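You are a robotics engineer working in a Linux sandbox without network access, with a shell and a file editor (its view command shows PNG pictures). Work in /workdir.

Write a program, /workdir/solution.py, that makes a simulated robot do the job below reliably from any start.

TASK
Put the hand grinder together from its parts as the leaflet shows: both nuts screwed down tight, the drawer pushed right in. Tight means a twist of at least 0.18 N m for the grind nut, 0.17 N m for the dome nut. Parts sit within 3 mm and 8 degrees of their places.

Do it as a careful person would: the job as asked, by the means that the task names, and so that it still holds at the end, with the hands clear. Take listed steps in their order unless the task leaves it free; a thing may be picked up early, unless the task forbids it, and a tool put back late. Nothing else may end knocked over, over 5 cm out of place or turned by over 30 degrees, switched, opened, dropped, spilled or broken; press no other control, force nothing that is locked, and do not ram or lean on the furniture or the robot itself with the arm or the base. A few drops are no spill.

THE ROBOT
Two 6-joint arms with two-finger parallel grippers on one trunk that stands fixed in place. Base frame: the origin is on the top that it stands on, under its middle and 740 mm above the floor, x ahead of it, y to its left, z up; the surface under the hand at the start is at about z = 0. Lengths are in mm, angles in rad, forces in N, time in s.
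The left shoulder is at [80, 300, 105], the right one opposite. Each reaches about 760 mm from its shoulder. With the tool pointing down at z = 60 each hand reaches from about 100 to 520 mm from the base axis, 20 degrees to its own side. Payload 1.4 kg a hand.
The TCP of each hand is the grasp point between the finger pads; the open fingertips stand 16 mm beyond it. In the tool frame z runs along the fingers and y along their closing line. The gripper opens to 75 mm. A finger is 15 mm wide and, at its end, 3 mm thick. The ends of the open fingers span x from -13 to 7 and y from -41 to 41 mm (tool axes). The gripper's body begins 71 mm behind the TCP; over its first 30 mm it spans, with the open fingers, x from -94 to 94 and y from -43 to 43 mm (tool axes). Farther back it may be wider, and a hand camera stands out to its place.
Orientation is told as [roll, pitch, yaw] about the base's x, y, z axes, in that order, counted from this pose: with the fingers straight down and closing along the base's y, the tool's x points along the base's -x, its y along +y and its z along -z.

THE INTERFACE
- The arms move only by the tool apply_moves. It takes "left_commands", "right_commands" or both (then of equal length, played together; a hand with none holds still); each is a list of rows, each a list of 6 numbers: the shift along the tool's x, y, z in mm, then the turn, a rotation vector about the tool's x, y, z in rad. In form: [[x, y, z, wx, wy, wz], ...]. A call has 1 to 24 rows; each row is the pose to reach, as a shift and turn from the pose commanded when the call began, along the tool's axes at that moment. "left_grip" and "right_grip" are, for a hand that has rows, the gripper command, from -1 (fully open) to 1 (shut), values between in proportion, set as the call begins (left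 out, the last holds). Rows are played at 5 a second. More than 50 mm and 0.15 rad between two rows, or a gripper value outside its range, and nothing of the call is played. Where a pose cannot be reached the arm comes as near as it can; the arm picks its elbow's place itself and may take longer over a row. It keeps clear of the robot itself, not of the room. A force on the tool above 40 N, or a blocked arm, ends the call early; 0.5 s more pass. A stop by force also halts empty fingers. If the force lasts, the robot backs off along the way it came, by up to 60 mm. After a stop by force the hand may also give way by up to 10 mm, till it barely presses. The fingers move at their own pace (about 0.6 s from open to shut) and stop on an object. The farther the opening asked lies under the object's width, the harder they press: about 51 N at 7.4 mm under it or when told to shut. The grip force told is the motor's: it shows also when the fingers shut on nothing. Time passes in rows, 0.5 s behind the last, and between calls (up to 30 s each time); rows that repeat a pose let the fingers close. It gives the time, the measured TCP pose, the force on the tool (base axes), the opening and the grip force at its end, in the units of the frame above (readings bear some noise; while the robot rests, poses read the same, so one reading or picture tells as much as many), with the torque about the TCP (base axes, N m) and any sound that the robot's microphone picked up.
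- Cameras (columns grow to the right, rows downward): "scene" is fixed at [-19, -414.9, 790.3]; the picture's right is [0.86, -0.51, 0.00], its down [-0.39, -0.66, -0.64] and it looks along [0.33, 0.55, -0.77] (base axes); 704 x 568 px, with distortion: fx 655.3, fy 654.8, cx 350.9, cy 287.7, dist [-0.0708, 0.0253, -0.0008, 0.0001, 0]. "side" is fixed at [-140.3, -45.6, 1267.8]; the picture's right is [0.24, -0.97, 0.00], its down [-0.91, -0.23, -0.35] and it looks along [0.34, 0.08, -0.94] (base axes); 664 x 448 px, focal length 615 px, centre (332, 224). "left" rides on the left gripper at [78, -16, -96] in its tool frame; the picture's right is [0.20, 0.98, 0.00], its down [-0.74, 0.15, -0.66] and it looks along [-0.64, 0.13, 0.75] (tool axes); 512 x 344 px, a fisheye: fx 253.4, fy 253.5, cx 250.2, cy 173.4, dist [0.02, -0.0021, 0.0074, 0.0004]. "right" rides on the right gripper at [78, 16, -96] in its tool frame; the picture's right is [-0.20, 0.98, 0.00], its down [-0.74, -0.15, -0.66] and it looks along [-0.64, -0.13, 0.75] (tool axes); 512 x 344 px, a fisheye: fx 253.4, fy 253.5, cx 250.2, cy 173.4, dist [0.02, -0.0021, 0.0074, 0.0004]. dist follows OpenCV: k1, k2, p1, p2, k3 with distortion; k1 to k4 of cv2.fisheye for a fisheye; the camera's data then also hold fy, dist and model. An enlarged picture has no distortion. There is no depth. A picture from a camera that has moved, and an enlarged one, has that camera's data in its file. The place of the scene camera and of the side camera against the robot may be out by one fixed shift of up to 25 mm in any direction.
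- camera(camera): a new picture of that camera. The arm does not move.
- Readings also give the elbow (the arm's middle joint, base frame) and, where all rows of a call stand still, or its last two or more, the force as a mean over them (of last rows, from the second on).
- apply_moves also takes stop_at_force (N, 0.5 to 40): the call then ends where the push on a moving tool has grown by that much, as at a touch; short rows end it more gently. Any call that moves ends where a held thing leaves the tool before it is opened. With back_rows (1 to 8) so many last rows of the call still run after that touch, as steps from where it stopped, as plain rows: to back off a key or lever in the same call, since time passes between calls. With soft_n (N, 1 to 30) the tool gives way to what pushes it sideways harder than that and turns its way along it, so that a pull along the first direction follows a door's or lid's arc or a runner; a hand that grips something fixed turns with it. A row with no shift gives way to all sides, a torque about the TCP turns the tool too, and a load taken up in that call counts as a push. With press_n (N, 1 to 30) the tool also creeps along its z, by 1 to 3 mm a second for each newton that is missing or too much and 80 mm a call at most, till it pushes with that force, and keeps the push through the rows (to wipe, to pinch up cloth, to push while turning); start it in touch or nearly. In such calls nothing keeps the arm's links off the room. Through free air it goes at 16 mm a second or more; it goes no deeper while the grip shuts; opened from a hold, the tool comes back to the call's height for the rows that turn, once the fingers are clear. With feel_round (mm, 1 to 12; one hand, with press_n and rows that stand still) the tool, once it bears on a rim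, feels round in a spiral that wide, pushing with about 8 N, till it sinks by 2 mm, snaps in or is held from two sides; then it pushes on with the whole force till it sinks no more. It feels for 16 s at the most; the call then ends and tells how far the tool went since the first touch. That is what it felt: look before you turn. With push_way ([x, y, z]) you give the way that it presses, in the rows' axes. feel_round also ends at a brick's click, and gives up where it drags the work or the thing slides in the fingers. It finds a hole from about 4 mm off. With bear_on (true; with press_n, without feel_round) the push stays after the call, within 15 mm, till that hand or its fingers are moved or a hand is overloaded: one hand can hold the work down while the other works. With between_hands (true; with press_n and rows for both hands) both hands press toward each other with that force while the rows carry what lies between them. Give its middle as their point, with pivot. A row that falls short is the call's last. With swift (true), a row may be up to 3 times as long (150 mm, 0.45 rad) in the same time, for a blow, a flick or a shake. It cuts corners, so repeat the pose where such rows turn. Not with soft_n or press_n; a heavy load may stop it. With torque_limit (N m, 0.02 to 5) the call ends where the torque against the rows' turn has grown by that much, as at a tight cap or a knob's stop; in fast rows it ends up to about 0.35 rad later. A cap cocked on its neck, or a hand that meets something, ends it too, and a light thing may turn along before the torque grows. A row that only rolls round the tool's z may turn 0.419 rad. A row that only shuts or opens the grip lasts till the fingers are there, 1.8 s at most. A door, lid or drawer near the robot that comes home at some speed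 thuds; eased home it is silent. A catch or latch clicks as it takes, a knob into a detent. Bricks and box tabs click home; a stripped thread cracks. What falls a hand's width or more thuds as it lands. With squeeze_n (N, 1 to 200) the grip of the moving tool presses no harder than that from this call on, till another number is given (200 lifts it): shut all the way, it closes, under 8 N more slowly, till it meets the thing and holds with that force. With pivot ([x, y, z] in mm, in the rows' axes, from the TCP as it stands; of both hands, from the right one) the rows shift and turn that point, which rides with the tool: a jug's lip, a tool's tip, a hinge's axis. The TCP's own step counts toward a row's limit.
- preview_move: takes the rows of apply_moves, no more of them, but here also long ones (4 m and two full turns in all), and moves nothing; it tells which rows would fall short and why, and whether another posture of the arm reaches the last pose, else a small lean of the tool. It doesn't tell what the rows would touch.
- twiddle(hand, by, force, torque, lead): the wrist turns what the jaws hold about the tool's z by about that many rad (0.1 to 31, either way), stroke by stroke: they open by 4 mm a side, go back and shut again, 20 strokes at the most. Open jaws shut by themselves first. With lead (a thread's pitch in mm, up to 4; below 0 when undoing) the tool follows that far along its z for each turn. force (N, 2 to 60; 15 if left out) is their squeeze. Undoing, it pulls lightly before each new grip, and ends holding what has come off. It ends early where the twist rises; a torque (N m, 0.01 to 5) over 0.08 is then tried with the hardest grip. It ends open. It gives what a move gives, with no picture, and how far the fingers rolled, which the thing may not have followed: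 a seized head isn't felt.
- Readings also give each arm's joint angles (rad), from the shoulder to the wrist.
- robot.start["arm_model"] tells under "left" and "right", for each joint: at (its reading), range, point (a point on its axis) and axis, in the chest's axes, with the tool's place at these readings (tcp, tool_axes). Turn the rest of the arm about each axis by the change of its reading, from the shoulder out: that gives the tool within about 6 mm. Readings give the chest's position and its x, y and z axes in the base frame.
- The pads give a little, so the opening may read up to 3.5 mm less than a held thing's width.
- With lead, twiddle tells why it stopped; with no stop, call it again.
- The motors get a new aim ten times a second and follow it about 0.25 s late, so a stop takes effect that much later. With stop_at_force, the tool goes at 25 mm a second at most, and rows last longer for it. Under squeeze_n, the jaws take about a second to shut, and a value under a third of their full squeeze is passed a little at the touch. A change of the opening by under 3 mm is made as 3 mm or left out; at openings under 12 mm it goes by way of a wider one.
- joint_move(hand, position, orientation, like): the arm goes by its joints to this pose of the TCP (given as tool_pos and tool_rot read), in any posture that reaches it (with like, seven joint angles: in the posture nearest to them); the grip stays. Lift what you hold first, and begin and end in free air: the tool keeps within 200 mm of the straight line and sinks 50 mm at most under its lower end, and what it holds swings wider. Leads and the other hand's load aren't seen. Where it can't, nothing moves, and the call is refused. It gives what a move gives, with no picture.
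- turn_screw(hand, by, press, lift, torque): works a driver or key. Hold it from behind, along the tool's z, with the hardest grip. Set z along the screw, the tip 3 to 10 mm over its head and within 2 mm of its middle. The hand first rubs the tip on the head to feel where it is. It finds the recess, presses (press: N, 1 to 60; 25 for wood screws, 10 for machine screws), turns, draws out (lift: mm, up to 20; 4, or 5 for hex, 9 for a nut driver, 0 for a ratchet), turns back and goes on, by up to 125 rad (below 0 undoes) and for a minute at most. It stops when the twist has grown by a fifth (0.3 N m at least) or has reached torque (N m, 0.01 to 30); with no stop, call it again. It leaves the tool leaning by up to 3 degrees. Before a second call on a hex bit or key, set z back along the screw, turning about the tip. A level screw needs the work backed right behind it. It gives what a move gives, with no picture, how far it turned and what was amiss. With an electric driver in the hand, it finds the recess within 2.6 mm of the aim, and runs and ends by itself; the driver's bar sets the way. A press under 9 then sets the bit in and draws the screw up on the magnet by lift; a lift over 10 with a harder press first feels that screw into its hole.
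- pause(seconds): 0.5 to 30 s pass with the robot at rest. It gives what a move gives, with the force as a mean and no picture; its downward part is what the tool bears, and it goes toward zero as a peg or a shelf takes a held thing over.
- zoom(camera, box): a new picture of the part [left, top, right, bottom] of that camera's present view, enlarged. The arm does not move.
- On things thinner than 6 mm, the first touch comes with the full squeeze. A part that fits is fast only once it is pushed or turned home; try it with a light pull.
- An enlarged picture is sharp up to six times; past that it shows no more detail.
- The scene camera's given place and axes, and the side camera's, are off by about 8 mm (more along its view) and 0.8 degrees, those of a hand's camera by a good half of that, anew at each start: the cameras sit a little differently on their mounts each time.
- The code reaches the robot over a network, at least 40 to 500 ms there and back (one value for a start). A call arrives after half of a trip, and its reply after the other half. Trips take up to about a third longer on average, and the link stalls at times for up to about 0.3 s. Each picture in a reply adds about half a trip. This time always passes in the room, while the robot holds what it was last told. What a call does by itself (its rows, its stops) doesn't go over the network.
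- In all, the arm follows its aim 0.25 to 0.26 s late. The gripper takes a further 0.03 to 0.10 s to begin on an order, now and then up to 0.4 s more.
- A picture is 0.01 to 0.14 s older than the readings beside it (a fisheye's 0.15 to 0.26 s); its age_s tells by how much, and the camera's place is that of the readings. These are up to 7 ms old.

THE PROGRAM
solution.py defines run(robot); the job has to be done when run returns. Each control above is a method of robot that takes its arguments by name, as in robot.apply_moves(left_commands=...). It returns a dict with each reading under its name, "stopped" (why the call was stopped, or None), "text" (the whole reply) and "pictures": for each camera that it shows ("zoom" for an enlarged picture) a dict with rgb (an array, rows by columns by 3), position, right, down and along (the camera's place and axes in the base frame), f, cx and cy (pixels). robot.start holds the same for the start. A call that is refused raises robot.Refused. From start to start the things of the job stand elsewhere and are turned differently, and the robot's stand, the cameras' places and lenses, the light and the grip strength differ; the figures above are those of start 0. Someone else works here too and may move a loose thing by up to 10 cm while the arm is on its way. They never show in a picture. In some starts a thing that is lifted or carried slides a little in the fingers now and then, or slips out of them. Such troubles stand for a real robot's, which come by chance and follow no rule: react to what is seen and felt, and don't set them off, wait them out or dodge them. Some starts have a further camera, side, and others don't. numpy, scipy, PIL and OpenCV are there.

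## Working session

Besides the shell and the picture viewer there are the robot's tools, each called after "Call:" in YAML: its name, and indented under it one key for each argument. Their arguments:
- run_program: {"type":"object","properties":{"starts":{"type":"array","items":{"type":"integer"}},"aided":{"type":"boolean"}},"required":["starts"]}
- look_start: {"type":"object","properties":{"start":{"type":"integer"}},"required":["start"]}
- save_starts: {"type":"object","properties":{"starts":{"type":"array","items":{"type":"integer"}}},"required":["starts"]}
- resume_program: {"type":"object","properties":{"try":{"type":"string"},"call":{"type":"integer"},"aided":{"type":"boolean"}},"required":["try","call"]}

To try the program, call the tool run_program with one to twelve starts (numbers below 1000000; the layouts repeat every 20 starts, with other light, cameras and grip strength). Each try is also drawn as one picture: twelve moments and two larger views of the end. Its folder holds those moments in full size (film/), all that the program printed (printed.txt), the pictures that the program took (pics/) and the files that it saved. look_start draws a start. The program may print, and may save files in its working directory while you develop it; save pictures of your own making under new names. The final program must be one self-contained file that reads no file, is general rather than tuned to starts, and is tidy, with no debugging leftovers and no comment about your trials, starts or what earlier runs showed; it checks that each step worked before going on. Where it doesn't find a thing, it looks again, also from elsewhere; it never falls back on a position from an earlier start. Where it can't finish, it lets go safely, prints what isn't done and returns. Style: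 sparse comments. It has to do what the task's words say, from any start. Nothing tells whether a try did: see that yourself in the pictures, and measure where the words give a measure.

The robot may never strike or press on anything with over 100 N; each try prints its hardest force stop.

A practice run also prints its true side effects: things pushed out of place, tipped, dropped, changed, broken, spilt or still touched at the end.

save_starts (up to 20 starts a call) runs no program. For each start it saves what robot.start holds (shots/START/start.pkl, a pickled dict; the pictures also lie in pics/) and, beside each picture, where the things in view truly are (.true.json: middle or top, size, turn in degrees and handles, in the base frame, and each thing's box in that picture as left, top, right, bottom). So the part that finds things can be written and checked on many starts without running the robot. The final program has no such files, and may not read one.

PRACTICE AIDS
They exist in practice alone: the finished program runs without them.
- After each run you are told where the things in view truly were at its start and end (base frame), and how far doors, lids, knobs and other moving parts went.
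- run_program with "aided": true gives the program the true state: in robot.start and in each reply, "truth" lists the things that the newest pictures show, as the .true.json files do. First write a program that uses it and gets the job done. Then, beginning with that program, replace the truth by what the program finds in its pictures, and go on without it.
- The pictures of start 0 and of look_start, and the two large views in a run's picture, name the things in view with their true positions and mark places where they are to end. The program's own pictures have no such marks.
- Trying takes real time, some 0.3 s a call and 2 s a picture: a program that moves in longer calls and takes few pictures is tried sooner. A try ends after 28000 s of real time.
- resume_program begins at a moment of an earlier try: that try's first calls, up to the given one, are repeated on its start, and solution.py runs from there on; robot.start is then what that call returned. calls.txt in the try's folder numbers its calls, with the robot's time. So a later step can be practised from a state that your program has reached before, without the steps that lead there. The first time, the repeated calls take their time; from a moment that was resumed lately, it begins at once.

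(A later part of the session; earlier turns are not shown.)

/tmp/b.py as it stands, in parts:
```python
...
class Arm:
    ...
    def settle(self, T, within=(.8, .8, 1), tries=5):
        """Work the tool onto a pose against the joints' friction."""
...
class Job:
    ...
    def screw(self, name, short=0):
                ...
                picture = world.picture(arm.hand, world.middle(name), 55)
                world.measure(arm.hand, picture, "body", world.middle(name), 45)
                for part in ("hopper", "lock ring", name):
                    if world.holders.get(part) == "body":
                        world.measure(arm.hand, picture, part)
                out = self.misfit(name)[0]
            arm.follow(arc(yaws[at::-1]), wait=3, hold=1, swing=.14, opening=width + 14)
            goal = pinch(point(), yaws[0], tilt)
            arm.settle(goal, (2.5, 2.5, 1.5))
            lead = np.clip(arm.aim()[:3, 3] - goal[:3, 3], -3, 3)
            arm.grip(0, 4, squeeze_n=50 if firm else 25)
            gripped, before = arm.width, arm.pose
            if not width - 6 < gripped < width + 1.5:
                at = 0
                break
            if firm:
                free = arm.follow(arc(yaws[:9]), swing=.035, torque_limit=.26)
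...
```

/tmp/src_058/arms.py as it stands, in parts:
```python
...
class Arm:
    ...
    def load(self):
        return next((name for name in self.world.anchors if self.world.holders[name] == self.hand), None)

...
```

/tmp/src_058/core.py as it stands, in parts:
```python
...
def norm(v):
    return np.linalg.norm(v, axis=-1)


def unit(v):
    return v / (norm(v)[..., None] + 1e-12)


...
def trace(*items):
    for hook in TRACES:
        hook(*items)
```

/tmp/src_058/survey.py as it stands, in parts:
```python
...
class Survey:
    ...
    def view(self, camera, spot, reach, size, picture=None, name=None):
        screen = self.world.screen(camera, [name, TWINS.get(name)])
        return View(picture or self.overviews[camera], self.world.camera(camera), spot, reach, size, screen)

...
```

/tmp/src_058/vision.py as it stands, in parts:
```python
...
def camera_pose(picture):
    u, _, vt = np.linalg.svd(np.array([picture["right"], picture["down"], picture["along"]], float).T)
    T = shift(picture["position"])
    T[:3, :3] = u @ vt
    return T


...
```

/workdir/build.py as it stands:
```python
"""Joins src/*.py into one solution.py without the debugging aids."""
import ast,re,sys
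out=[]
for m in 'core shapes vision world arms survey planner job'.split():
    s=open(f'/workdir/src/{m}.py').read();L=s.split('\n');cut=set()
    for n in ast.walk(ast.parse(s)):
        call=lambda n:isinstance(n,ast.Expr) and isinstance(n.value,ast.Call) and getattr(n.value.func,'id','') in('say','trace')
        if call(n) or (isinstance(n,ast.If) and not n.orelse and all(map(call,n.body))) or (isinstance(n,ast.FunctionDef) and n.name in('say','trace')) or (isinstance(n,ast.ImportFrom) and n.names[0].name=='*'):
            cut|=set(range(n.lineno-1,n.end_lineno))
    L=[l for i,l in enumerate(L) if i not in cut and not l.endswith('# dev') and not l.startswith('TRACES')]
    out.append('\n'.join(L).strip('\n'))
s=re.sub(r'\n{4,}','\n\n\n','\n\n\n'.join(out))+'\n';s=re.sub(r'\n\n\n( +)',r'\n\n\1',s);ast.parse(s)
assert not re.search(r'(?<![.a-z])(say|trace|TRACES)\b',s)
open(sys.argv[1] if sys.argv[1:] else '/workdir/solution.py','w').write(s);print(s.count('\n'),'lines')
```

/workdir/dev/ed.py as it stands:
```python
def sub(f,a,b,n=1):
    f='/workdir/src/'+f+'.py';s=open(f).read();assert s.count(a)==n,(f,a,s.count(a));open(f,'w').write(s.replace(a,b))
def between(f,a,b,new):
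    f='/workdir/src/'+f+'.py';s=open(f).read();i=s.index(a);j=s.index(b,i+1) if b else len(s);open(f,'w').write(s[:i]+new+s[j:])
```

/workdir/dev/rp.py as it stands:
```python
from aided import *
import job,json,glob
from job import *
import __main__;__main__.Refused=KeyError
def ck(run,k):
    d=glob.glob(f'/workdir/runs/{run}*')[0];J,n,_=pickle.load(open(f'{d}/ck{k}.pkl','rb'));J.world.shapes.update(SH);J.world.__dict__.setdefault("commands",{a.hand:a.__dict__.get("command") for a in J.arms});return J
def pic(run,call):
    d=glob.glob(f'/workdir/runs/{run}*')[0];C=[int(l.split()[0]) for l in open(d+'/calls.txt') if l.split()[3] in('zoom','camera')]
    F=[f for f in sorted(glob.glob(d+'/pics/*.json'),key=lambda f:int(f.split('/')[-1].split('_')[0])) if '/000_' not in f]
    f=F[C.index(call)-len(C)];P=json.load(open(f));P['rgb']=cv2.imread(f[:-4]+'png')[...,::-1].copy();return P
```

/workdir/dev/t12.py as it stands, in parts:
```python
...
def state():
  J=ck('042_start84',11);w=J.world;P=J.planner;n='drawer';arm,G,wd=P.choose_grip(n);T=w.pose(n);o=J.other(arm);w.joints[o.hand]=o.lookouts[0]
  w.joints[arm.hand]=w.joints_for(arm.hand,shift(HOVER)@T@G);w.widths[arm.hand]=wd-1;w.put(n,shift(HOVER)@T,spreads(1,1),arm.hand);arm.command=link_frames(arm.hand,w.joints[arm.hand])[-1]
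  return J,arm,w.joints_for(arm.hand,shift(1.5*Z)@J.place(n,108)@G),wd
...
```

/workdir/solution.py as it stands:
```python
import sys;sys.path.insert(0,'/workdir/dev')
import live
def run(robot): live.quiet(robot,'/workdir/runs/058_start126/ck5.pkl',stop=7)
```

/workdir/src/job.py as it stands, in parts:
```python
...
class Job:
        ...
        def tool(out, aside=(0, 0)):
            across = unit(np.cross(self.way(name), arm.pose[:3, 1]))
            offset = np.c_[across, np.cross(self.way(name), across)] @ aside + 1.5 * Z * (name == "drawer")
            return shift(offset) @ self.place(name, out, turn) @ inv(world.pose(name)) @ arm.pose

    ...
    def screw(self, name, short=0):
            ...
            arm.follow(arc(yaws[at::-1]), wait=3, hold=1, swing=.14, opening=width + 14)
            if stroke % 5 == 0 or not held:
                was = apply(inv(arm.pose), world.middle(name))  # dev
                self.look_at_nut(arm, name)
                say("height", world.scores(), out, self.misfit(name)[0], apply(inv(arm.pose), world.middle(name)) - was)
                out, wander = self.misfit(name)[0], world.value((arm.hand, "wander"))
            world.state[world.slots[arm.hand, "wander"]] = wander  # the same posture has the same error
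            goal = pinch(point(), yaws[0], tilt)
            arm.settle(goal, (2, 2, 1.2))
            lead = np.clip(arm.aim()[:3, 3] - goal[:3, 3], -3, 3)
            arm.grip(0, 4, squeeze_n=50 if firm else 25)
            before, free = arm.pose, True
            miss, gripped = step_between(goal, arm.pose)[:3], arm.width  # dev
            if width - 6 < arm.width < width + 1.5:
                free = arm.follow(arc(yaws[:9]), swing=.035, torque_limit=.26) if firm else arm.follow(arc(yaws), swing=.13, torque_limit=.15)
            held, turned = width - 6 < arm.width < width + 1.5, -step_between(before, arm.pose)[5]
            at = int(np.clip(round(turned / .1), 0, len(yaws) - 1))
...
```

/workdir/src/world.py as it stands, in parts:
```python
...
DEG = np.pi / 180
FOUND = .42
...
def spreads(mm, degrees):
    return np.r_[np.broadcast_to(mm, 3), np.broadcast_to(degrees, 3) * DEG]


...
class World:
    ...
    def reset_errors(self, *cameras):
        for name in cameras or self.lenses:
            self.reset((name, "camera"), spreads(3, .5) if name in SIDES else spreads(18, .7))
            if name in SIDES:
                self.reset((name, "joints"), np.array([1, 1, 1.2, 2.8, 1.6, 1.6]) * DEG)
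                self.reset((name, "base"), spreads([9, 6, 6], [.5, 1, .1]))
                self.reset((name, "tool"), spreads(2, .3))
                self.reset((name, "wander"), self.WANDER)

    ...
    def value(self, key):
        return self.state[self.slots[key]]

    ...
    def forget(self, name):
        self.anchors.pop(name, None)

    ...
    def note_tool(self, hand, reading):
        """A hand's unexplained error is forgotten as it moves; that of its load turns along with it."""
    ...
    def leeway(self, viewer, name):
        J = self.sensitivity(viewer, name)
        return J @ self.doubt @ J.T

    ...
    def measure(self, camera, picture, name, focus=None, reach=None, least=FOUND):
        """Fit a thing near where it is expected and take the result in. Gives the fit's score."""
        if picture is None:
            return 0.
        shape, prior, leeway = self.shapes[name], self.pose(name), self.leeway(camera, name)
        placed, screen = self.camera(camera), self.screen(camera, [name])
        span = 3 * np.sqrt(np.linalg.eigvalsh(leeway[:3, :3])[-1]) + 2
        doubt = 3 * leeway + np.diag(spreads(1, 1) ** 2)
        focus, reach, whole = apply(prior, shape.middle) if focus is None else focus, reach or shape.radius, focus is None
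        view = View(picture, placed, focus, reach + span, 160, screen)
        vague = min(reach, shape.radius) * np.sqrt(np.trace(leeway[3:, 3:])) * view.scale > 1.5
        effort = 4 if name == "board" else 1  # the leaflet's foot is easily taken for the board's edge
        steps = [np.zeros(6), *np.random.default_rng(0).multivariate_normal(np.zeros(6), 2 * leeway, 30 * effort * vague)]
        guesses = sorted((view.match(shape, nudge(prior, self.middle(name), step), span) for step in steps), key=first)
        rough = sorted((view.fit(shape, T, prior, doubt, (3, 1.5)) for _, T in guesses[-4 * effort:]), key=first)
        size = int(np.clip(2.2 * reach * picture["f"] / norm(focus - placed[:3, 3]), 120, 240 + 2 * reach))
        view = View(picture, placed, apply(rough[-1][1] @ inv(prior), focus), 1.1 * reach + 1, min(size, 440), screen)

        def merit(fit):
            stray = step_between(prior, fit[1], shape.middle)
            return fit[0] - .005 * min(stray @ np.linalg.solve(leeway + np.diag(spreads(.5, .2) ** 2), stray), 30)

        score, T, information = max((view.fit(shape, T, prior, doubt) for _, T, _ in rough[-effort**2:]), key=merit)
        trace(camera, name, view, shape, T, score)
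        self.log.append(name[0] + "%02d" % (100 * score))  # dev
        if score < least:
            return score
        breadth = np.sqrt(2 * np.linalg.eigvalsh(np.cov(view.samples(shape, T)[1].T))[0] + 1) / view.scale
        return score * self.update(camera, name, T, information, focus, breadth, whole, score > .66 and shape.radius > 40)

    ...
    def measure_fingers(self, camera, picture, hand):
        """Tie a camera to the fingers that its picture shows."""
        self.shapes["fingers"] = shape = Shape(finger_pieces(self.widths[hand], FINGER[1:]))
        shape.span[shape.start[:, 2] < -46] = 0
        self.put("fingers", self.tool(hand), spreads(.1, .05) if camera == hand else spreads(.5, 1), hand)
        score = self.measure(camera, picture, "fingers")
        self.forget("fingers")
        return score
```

View /workdir/pics/m.png

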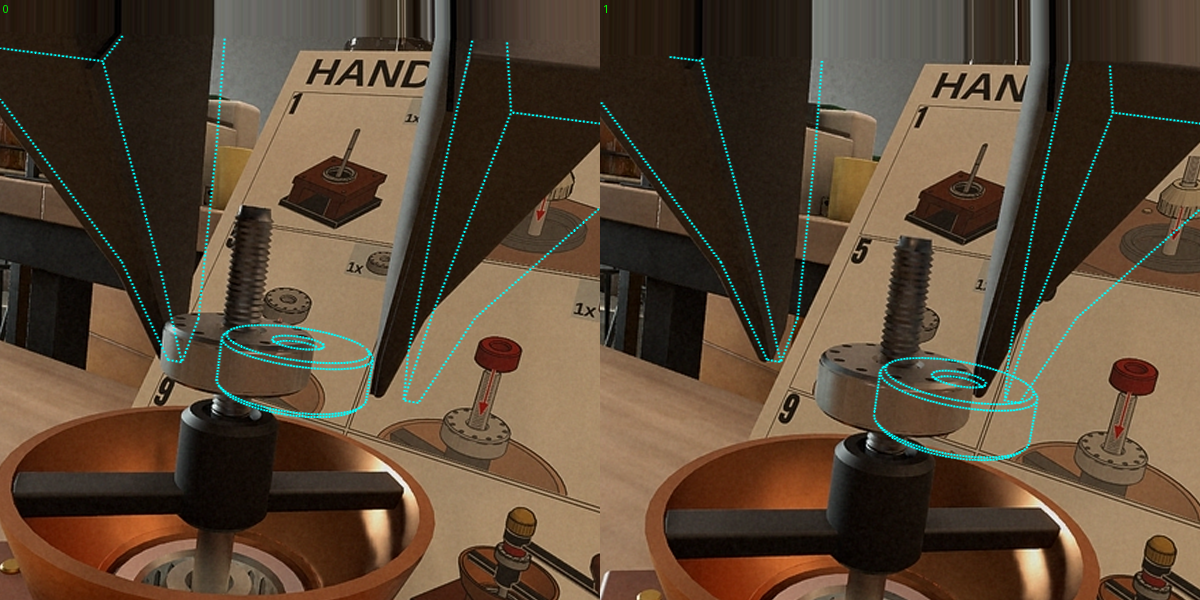

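```bash
cd /workdir; sed -n '/^class Survey/,/def recognise/p' src/survey.py; grep -n "measure_fingers\|reset_errors" src/*.py; python3 -c "
import cv2,numpy as np
a=cv2.imread('runs/058_start126/tr/00.jpg');cv2.imwrite('pics/m.png',a[:340])"
```

```text
class Survey:
    def __init__(self, world, arms):
        self.world, self.arms = world, arms
        self.overviews, self.white, self.misses = {}, {}, []

    def overview(self, camera):
        """A whole picture, with the camera's error taken out by means of what is known already."""
        world = self.world
        self.overviews[camera] = picture = world.picture(camera)
        if camera in SIDES and world.widths[camera] > 72:
            world.measure_fingers(camera, picture, camera)
        if "board" not in world.anchors:
            self.find_board(camera)
        if "board" in world.anchors and world.measure(camera, picture, "board") > FOUND:
            grid = np.array([(x, y, 1) for x in np.linspace(-.9, .9, 15) for y in np.linspace(-.9, .9, 9)]) * BOARD
            points, placed = apply(world.pose("board"), grid), world.camera(camera)
            rgb, valid = resample(picture, apply(inv(placed), points).reshape(15, 9, 3))
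            clear = valid.ravel() & ~world.screen(camera)(points, placed[:3, 3])
            self.white[camera] = chroma([np.median(rgb.reshape(-1, 3)[clear], 0)])
        else:
            del self.overviews[camera]

    def view(self, camera, spot, reach, size, picture=None, name=None):
        screen = self.world.screen(camera, [name, TWINS.get(name)])
        return View(picture or self.overviews[camera], self.world.camera(camera), spot, reach, size, screen)

    def find_board(self, camera):
        shape, view = self.world.shapes["board"], self.view(camera, MIDDLE, 480, 200)
        places = itertools.product((-60, 0, 60), (-120, -40, 40, 120), circle(90)[:45])
        guesses = [view.match(shape, shift(MIDDLE + [x, y, -10]) @ spin(Z, yaw), 70) for x, y, yaw in places]
        fits = [view.fit(shape, T, T, np.diag(spreads(30, 4) ** 2)) for _, T in sorted(guesses, key=first)[-8:]]
        score, T, _ = max(fits, key=first)
        if score > .55:
            away = heading(T[:3, 0]) + np.pi * (T[:2, 1] @ T[:2, 3] < 0)
            self.world.put("board", shift(T[:3, 3] * [1, 1, 0]) @ spin(Z, away), spreads([40, 40, .1], [.01, .01, 4]))

    def find_leaflet(self):
        """It stands somewhere along the board's far side."""
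        world, shape, board = self.world, self.world.shapes["leaflet"], self.world.pose("board")
        world.forget("leaflet")
        views = [self.view(camera, apply(board, (0, 240, 100)), 450, 220) for camera in self.overviews]
        best = board @ shift(Y * 185)
        for across, out, turn in ((range(-200, 201, 16), range(-36, 37, 12), range(-9, 10, 3)), (range(-12, 13, 4), range(-8, 9, 4), range(-2, 3))):
            poses = (best @ shift((x, y, 0)) @ spin(Z, yaw * DEG) for x, y, yaw in itertools.product(across, out, turn))
            best = max(poses, key=lambda T: sum(view.match(shape, T, 0)[0] for view in views))
        world.put("leaflet", best, spreads(1, 1), "board")

    def spots(self):
        """Places round the board where a picture shows something compact that is not known yet, the clearest first."""
        world, found = self.world, []
        grid = np.dstack([*np.meshgrid(np.arange(-480, 480, 2.), np.arange(-380, 300, 2.)), np.full((340, 480), 18)])
        points = apply(world.pose("board"), grid)
        along, behind, _ = np.moveaxis(apply(inv(world.pose("leaflet")), points), -1, 0)
        table = (points[..., 0] > 0) & ((np.abs(along) > 210) | (behind < 15))
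        for camera, picture in self.overviews.items():
            placed = world.camera(camera)
            rgb, valid = resample(picture, apply(inv(placed), points))
            eye = placed[:3, 3]
            ground = eye + (points[2::4, 2::4].reshape(-1, 3) - eye) * (eye[2] - 1) / (eye[2] - 18)
            hidden = cv2.resize(world.screen(camera)(ground, eye).reshape(85, 120).astype(np.float32), (480, 340))
            clear = cv2.erode((valid & (hidden < .3)).astype(np.uint8), np.ones((3, 3)))
            gx, gy = np.gradient(cv2.GaussianBlur(tones(rgb), (0, 0), 1), axis=(0, 1))
            a, b, c = (cv2.GaussianBlur((u * v).sum(2) * clear, (0, 0), 4) for u, v in ((gx, gx), (gx, gy), (gy, gy)))
            busy = np.sqrt(np.maximum(a + c - np.hypot(a - c, 2 * b), 0))
            peaks = (busy == cv2.dilate(busy, np.ones((17, 17)))) & (busy > .07) & table
            for spot, strength, colour in zip(points[peaks], busy[peaks], cv2.blur(rgb, (9, 9))[peaks]):
                if chroma([colour])[0] - self.white[camera][0] > -.35:
                    found.append((strength * (1 if camera in SIDES else .4), camera, spot))
        return [(camera, spot) for _, camera, spot in sorted(found, key=first, reverse=True)]

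    def guesses(self, name, view, spot, span):
        shape = self.world.shapes[name]
        poses = (self.world.laid(name, shift(spot - apply(R, shape.middle)) @ R) for R in attitudes(name))
        return [view.match(shape, T, span) for T in poses]

    def recognise(self, name, camera, picture, spot, span=15):
src/job.py:156:                world.measure_fingers(camera, picture, arm.hand)
src/survey.py:55:            world.measure_fingers(camera, picture, camera)
src/survey.py:161:            world.reset_errors(camera)
src/survey.py:235:        self.world.reset_errors()
src/world.py:41:        self.reset_errors()
src/world.py:44:    def reset_errors(self, *cameras):
src/world.py:285:    def measure_fingers(self, camera, picture, hand):
```

View /workdir/pics/m.png

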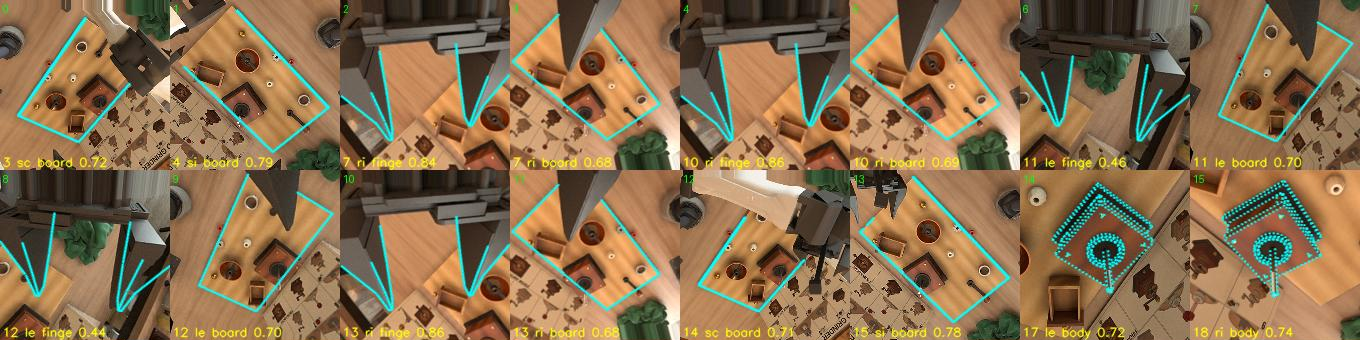

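```bash
cd /workdir; sed -n '/    def tie_to_body/,/    def inspect/p' src/survey.py; ls shots | wc -l; head -20 dev/aided.py | cut -c1-220
```

```text
    def tie_to_body(self, camera):
        """If a camera makes out the body only without what was learnt of its errors, that was wrong."""
        world = self.world
        if camera not in SIDES:
            world.loosen((camera, "camera"), spreads(12, .3))
        if world.look(camera, "body") < FOUND:
            learnt = world.state.copy(), world.doubt.copy()
            world.reset_errors(camera)
            if world.look(camera, "body", least=SURE) < SURE:
                world.state, world.doubt = learnt
            say("retied", camera, world.scores())

    def accept(self, name, T, camera, picture):
        if name == "body":
            T = shift([*T[:2, 3], BOARD[2]]) @ spin(Z, heading(T[:3, 0]))
        self.world.put(name, T, spreads([8, 8, .2], [.1, .1, 3]) if name == "body" else spreads([8, 8, 5], 6))
        self.world.rest(name)
        self.world.measure(camera, picture, name)
        for other in sorted(self.overviews.keys() - {camera}) if name == "body" else ():
            self.tie_to_body(other)
        self.world.rest(name)
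        say("found", name, camera, self.world.middle(name), slant(self.world.pose(name)[:3, 2]) / DEG)

    def find_large(self, name, least):
        world, shape, rough, tried = self.world, self.world.shapes[name], [], []
        for camera, spot in self.spots()[:50]:
            spot = spot + Z * (shape.middle[2] - 8)
            view = self.view(camera, spot, 1.6 * shape.radius, int(70 + shape.radius))
            score, T = max(self.guesses(name, view, spot, .6 * shape.radius), key=first)
            sight = apply(T, shape.middle) - view.eye
            rough.append((score, camera, view.eye + sight * (spot - view.eye)[2] / sight[2]))
        best = (0,)
        for _, camera, spot in sorted(rough, key=first, reverse=True):
            if len(tried) < 5 and best[0] < .7 and not any(camera == c and norm(spot - p) < 12 for c, p in tried):
                tried.append((camera, spot))
                picture = world.picture(camera, spot, shape.radius + 15) or self.overviews[camera]
                best = max(best, self.weigh(*self.recognise(name, camera, picture, spot)), key=first)
        if best[0] > least:
            self.accept(*best[1:])

    def find_small(self, least):
        world, tried, unsure = self.world, [], []
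        for camera, spot in self.spots():
            missing = [name for name in TINTS if name not in world.anchors]
            taken = [world.middle(name) for name in TINTS if name not in missing] + [p for c, p in tried if c == camera]
            if missing and len(tried) < 10 + 3 * len(missing) and all(norm(spot - p) > 22 for p in taken):
                tried.append((camera, spot))
                picture = world.picture(camera, spot, 36) or self.overviews[camera]
                best = self.weigh(*max((self.recognise(name, camera, picture, spot) for name in missing), key=first))
                if best[0] > SURE:
                    self.accept(*best[1:])
                else:
                    unsure.append(best)
        for score, name, T, *sight in sorted(unsure, key=first, reverse=True):
            apart = all(norm(T[:3, 3] - world.middle(other)) > 22 for other in TINTS if other in world.anchors)
            if score > least and name not in world.anchors and apart:
                self.accept(name, T, *sight)

    def park(self, lookout):
        for arm in self.arms:
            with contextlib.suppress(Trouble):
                arm.park(lookout)

    def search(self, *names):
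        """Look, from several places if need be, till these things are known."""
        world = self.world
        for lookout, least in enumerate(np.linspace(.55, .47, len(LOOKOUTS))):
            if all(name in world.anchors for name in names):
                break
            self.park(lookout)
            self.overviews = {}
            for camera in sorted(world.lenses):
                self.overview(camera)
            for name in LARGE:
                if name not in world.anchors:
                    self.find_large(name, least)
            self.find_small(least)
        return all(name in world.anchors for name in names)

    def orient(self, cameras):
        """Find the board and the leaflet afresh."""
        self.world.reset_errors()
        self.world.forget("leaflet")
        self.world.forget("board")
        self.overviews = {}
        for camera in cameras:
            self.overview(camera)
        if self.overviews:
            self.find_leaflet()
        return bool(self.overviews)

    def begin(self):
        """Raise the arms, first the one that is farther from the leaflet, and find everything."""
        fixed, raised = sorted(self.world.lenses.keys() - SIDES.keys()), []
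        far_side = self.world.pose("board")[:3, 1] if self.orient(fixed) else X
        for arm in sorted(self.arms, key=lambda arm: arm.pose[:3, 3] @ far_side):
            arm.withdraw()
            arm.park()
            raised.append(arm.hand)
            if not self.orient(raised):
                self.orient(fixed)
        for lookout in range(1, len(LOOKOUTS)):
            if not self.overviews:
                self.park(lookout)
                self.orient(raised + fixed)
        if not self.overviews:
            raise Trouble("the parts board was not found")
        self.search(*PARTS)
        return True

    def inspect(self, name, camera):
21
import sys;sys.path.insert(0,'/workdir/src')
from arms import *
import pickle,time
from mont import mont
np.set_printoptions(precision=2,suppress=True,linewidth=180)
TN={'body':'hand grinder body','cone burr':'cone burr','ring burr':'ring burr','hopper':'copper hopper','lock ring':'lock ring','crank':'hand grinder crank','drawer':'hand grinder drawer','grind nut':'grind nut','dome nu
SH={k:Shape(v) for k,v in PIECES.items()}
def true_pose(n,o):
    R=spin(Z,np.radians(o['yaw']));m=SH[n].middle.copy()
    if n=='body': m=np.array([0,3.3,83])
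    if n=='leaflet': m=np.array([0,96,133])
    return shift(np.array(o['centre'])-apply(R,m))@R
def truth_of(i):
    import json,glob
    th={}
    for f in glob.glob(f'/workdir/shots/{i%20}/pics/*.true.json'):
        for o in json.load(open(f))['things']: th[o['name']]=o
    return {n:th[t] for n,t in TN.items() if t in th}
def draw(view,items,size=None):
    k=(size or view.size)/view.size;im=cv2.resize(view.rgb,None,fx=k,fy=k,interpolation=cv2.INTER_CUBIC)
```

```bash
cd /workdir/dev; cat > t37.py <<'E'
from rp import *
import world as wm
wm.say=lambda *a:0
seen=set();S=[]
for d in sorted(glob.glob('/workdir/runs/0[45]*'),reverse=True):
    st=d.split('start')[1]
    if st in seen or not glob.glob(d+'/ck0.pkl'): continue
    try: W=ck(d.split('/')[-1],0).world
    except Exception: continue
    seen.add(st);o=[]
    for h in SIDES:
        F=[f for f in sorted(glob.glob(d+f'/pics/*_{h}.json')) if '/000_' not in f]
        for f in F:
            P=json.load(open(f))
            if P['position'][2]>300: break
        else: continue
        P['rgb']=cv2.imread(f[:-4]+'png')[...,::-1].copy()
        old=W.value((h,'camera'));W.anchors={};W.widths={x:74.8 for x in SIDES};W.reset_errors();W.note_tool(h,camera_pose(P)@inv(W.mounts[h]))
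        t=time.time();s=W.measure_fingers(h,P,h);S.append(s);dv=norm((W.value((h,'camera'))-old)[:3])
        if s<.72 or dv>3: print(st,h,round(s,2),W.value((h,'camera'))[:3],old[:3])
print(len(S),np.percentile(S,[0,5,25,50,100]),time.time()-t)
E
time python3 t37.py
```

```text
145 right 0.87 [-2.45 -0.99 -2.12] [0. 0. 0.]
143 right 0.86 [-0.86 -5.   -6.26] [0. 0. 0.]
134 right 0.87 [ 0.06  0.36 -3.38] [0. 0. 0.]
133 right 0.91 [-0.13  0.06  5.94] [0. 0. 0.]
132 right 0.87 [-8.8  -6.01 -5.66] [0. 0. 0.]
130 right 0.88 [ 2.25 -2.39 -2.23] [0. 0. 0.]
126 left 0.79 [-1.34 -6.17 -8.81] [ 3.99 -5.1   4.87]
122 right 0.89 [-0.55 -3.9  -8.46] [0. 0. 0.]
131 right 0.83 [-0.75  0.23 -3.63] [0. 0. 0.]
125 right 0.88 [ 1.17 -6.49  1.8 ] [0. 0. 0.]
124 right 0.88 [-1.95 -3.12  6.54] [0. 0. 0.]
123 right 0.9 [ 1.45 -5.    4.97] [0. 0. 0.]
120 right 0.89 [-3.86 -3.47 -5.44] [0. 0. 0.]
119 right 0.85 [-3.6   0.59  2.15] [0. 0. 0.]
118 right 0.89 [ 3.39 -2.41 -4.57] [0. 0. 0.]
117 right 0.87 [-2.65  2.61  4.96] [0. 0. 0.]
116 right 0.89 [-4.19 -4.07 -7.98] [0. 0. 0.]
115 right 0.85 [-2.99 -0.53 -1.44] [0. 0. 0.]
109 right 0.81 [ 4.4   1.63 -5.74] [0. 0. 0.]
111 right 0.91 [-1.45 -0.66  5.22] [0. 0. 0.]
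103 right 0.92 [ 0.02 -4.8   3.57] [0. 0. 0.]
84 right 0.86 [ 3.29 -6.74  3.35] [0. 0. 0.]
80 right 0.8 [-2.33 -0.74 -5.25] [0. 0. 0.]
101 right 0.87 [ 1.86 -0.78 -9.42] [0. 0. 0.]
90 right 0.88 [-3.78 -0.5  -1.52] [0. 0. 0.]
86 right 0.86 [-1.63  0.81  3.17] [0. 0. 0.]
82 right 0.89 [ 3.8  -1.51 -2.65] [0. 0. 0.]
78 right 0.88 [-3.42 -2.52  8.66] [0. 0. 0.]
77 right 0.86 [2.96 3.52 6.43] [0. 0. 0.]
76 right 0.86 [-0.8  -1.25 -3.8 ] [0. 0. 0.]
75 right 0.89 [-3.22 -3.6  -4.8 ] [0. 0. 0.]
74 right 0.87 [ 2.1  -3.83 -3.1 ] [0. 0. 0.]
72 right 0.89 [ 2.53  2.04 -0.5 ] [0. 0. 0.]
78 [0.75 0.78 0.82 0.86 0.92] 0.1030278205871582
real	0m9.389s
user	0m17.052s
sys	0m0.200s
```

```bash
cd /workdir; PYTHONPATH=dev python3 - <<'E'
from ed import *
sub('world','spreads(3, .5) if name in SIDES','spreads([3.5, 3.5, 6], .5) if name in SIDES')
sub('world','''        effort = 4 if name == "board" else 1  # the leaflet's foot is easily taken for the board's edge
''','''        effort = 4 if name == "board" or (name == "fingers" and span > 10) else 1  # their long edges are easily mistaken
        vague = vague or name == "fingers" and effort > 1
''')
sub('world','''        score = self.measure(camera, picture, "fingers")
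''','''        score = self.measure(camera, picture, "fingers", least=.62 if camera == hand else FOUND)
''')
E
cd dev; python3 - <<'E'
s=open('t37.py').read()
s=s.replace("t=time.time();s=W.measure_fingers(h,P,h);S.append(s);dv=norm((W.value((h,'camera'))-old)[:3])","""s0=W.measure_fingers(h,P,h);old=W.value((h,'camera'));W.reset_errors();W.state[W.slots[h,'camera']]=old+np.r_[12*unit(np.random.normal(size=3)*[1,1,1.7]),np.random.normal(size=3)*.4*DEG]
        t=time.time();s=W.measure_fingers(h,P,h);S.append(min(s,s0));dv=norm((W.value((h,'camera'))-old)[:3])""").replace("dv>3","dv>2")
open('t37.py','w').write(s)
E
python3 t37.py; python3 t37.py; sed -n '/    def measure(/,/rough = /p' ../src/world.py
```

```text
78 [0.75 0.78 0.82 0.86 0.92] 0.5745358467102051
78 [0.75 0.78 0.82 0.86 0.91] 0.5605518817901611
    def measure(self, camera, picture, name, focus=None, reach=None, least=FOUND):
        """Fit a thing near where it is expected and take the result in. Gives the fit's score."""
        if picture is None:
            return 0.
        shape, prior, leeway = self.shapes[name], self.pose(name), self.leeway(camera, name)
        placed, screen = self.camera(camera), self.screen(camera, [name])
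        span = 3 * np.sqrt(np.linalg.eigvalsh(leeway[:3, :3])[-1]) + 2
        doubt = 3 * leeway + np.diag(spreads(1, 1) ** 2)
        focus, reach, whole = apply(prior, shape.middle) if focus is None else focus, reach or shape.radius, focus is None
        view = View(picture, placed, focus, reach + span, 160, screen)
        vague = min(reach, shape.radius) * np.sqrt(np.trace(leeway[3:, 3:])) * view.scale > 1.5
        effort = 4 if name == "board" or (name == "fingers" and span > 10) else 1  # their long edges are easily mistaken
        vague = vague or name == "fingers" and effort > 1
        steps = [np.zeros(6), *np.random.default_rng(0).multivariate_normal(np.zeros(6), 2 * leeway, 30 * effort * vague)]
        guesses = sorted((view.match(shape, nudge(prior, self.middle(name), step), span) for step in steps), key=first)
        rough = sorted((view.fit(shape, T, prior, doubt, (3, 1.5)) for _, T in guesses[-4 * effort:]), key=first)
```

```bash
cd /workdir; PYTHONPATH=dev python3 - <<'E'
from ed import *
sub('world','''        vague = min(reach, shape.radius) * np.sqrt(np.trace(leeway[3:, 3:])) * view.scale > 1.5
        effort = 4 if name == "board" or (name == "fingers" and span > 10) else 1  # their long edges are easily mistaken
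        vague = vague or name == "fingers" and effort > 1
''','''        vague = effort > 1 or min(reach, shape.radius) * np.sqrt(np.trace(leeway[3:, 3:])) * view.scale > 1.5
''')
sub('world','reach=None, least=FOUND):\n        """Fit','reach=None, least=FOUND, effort=1):\n        """Fit')
sub('world','''        score = self.measure(camera, picture, "fingers", least=.62 if camera == hand else FOUND)
        self.forget("fingers")
        return score
''','''        score = self.measure(camera, picture, "fingers", least=.62 if own else FOUND, effort=4 if own else 1)
        self.forget("fingers")
        return score
''')
sub('world','''        self.put("fingers", self.tool(hand), spreads(.1, .05) if camera == hand else spreads(.5, 1), hand)
''','''        own = camera == hand
        self.put("fingers", self.tool(hand), spreads(.1, .05) if own else spreads(.5, 1), hand)
''')
sub('survey','world.measure(camera, picture, "board") > FOUND','world.measure(camera, picture, "board", effort=4) > FOUND')
E
grep -n '"board")' src/*.py | grep -E "measure|look"; cd dev; python3 t37.py
```

```text
78 [0.75 0.78 0.82 0.85 0.91] 0.5494272708892822
```

```bash
cd /workdir; PYTHONPATH=dev python3 - <<'E'
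from ed import *
sub('job','arm.settle(goal, (2, 2, 1.2))','arm.settle(goal, (2.5, 2.5, 1.5))')
E
python3 build.py; python3 dev/lint.py; cp solution.py /tmp/b.py; cp -r src /tmp/src_060; dev/stub; cat solution.py
```

```text
2002 lines
unused globals set()
unused attrs set()
unknown attrs {'WANDER'}
longest [139, 140, 142, 144, 148] double blanks in class 0
import sys;sys.path.insert(0,'/workdir/dev')
import live
def run(robot): live.quiet(robot)
```

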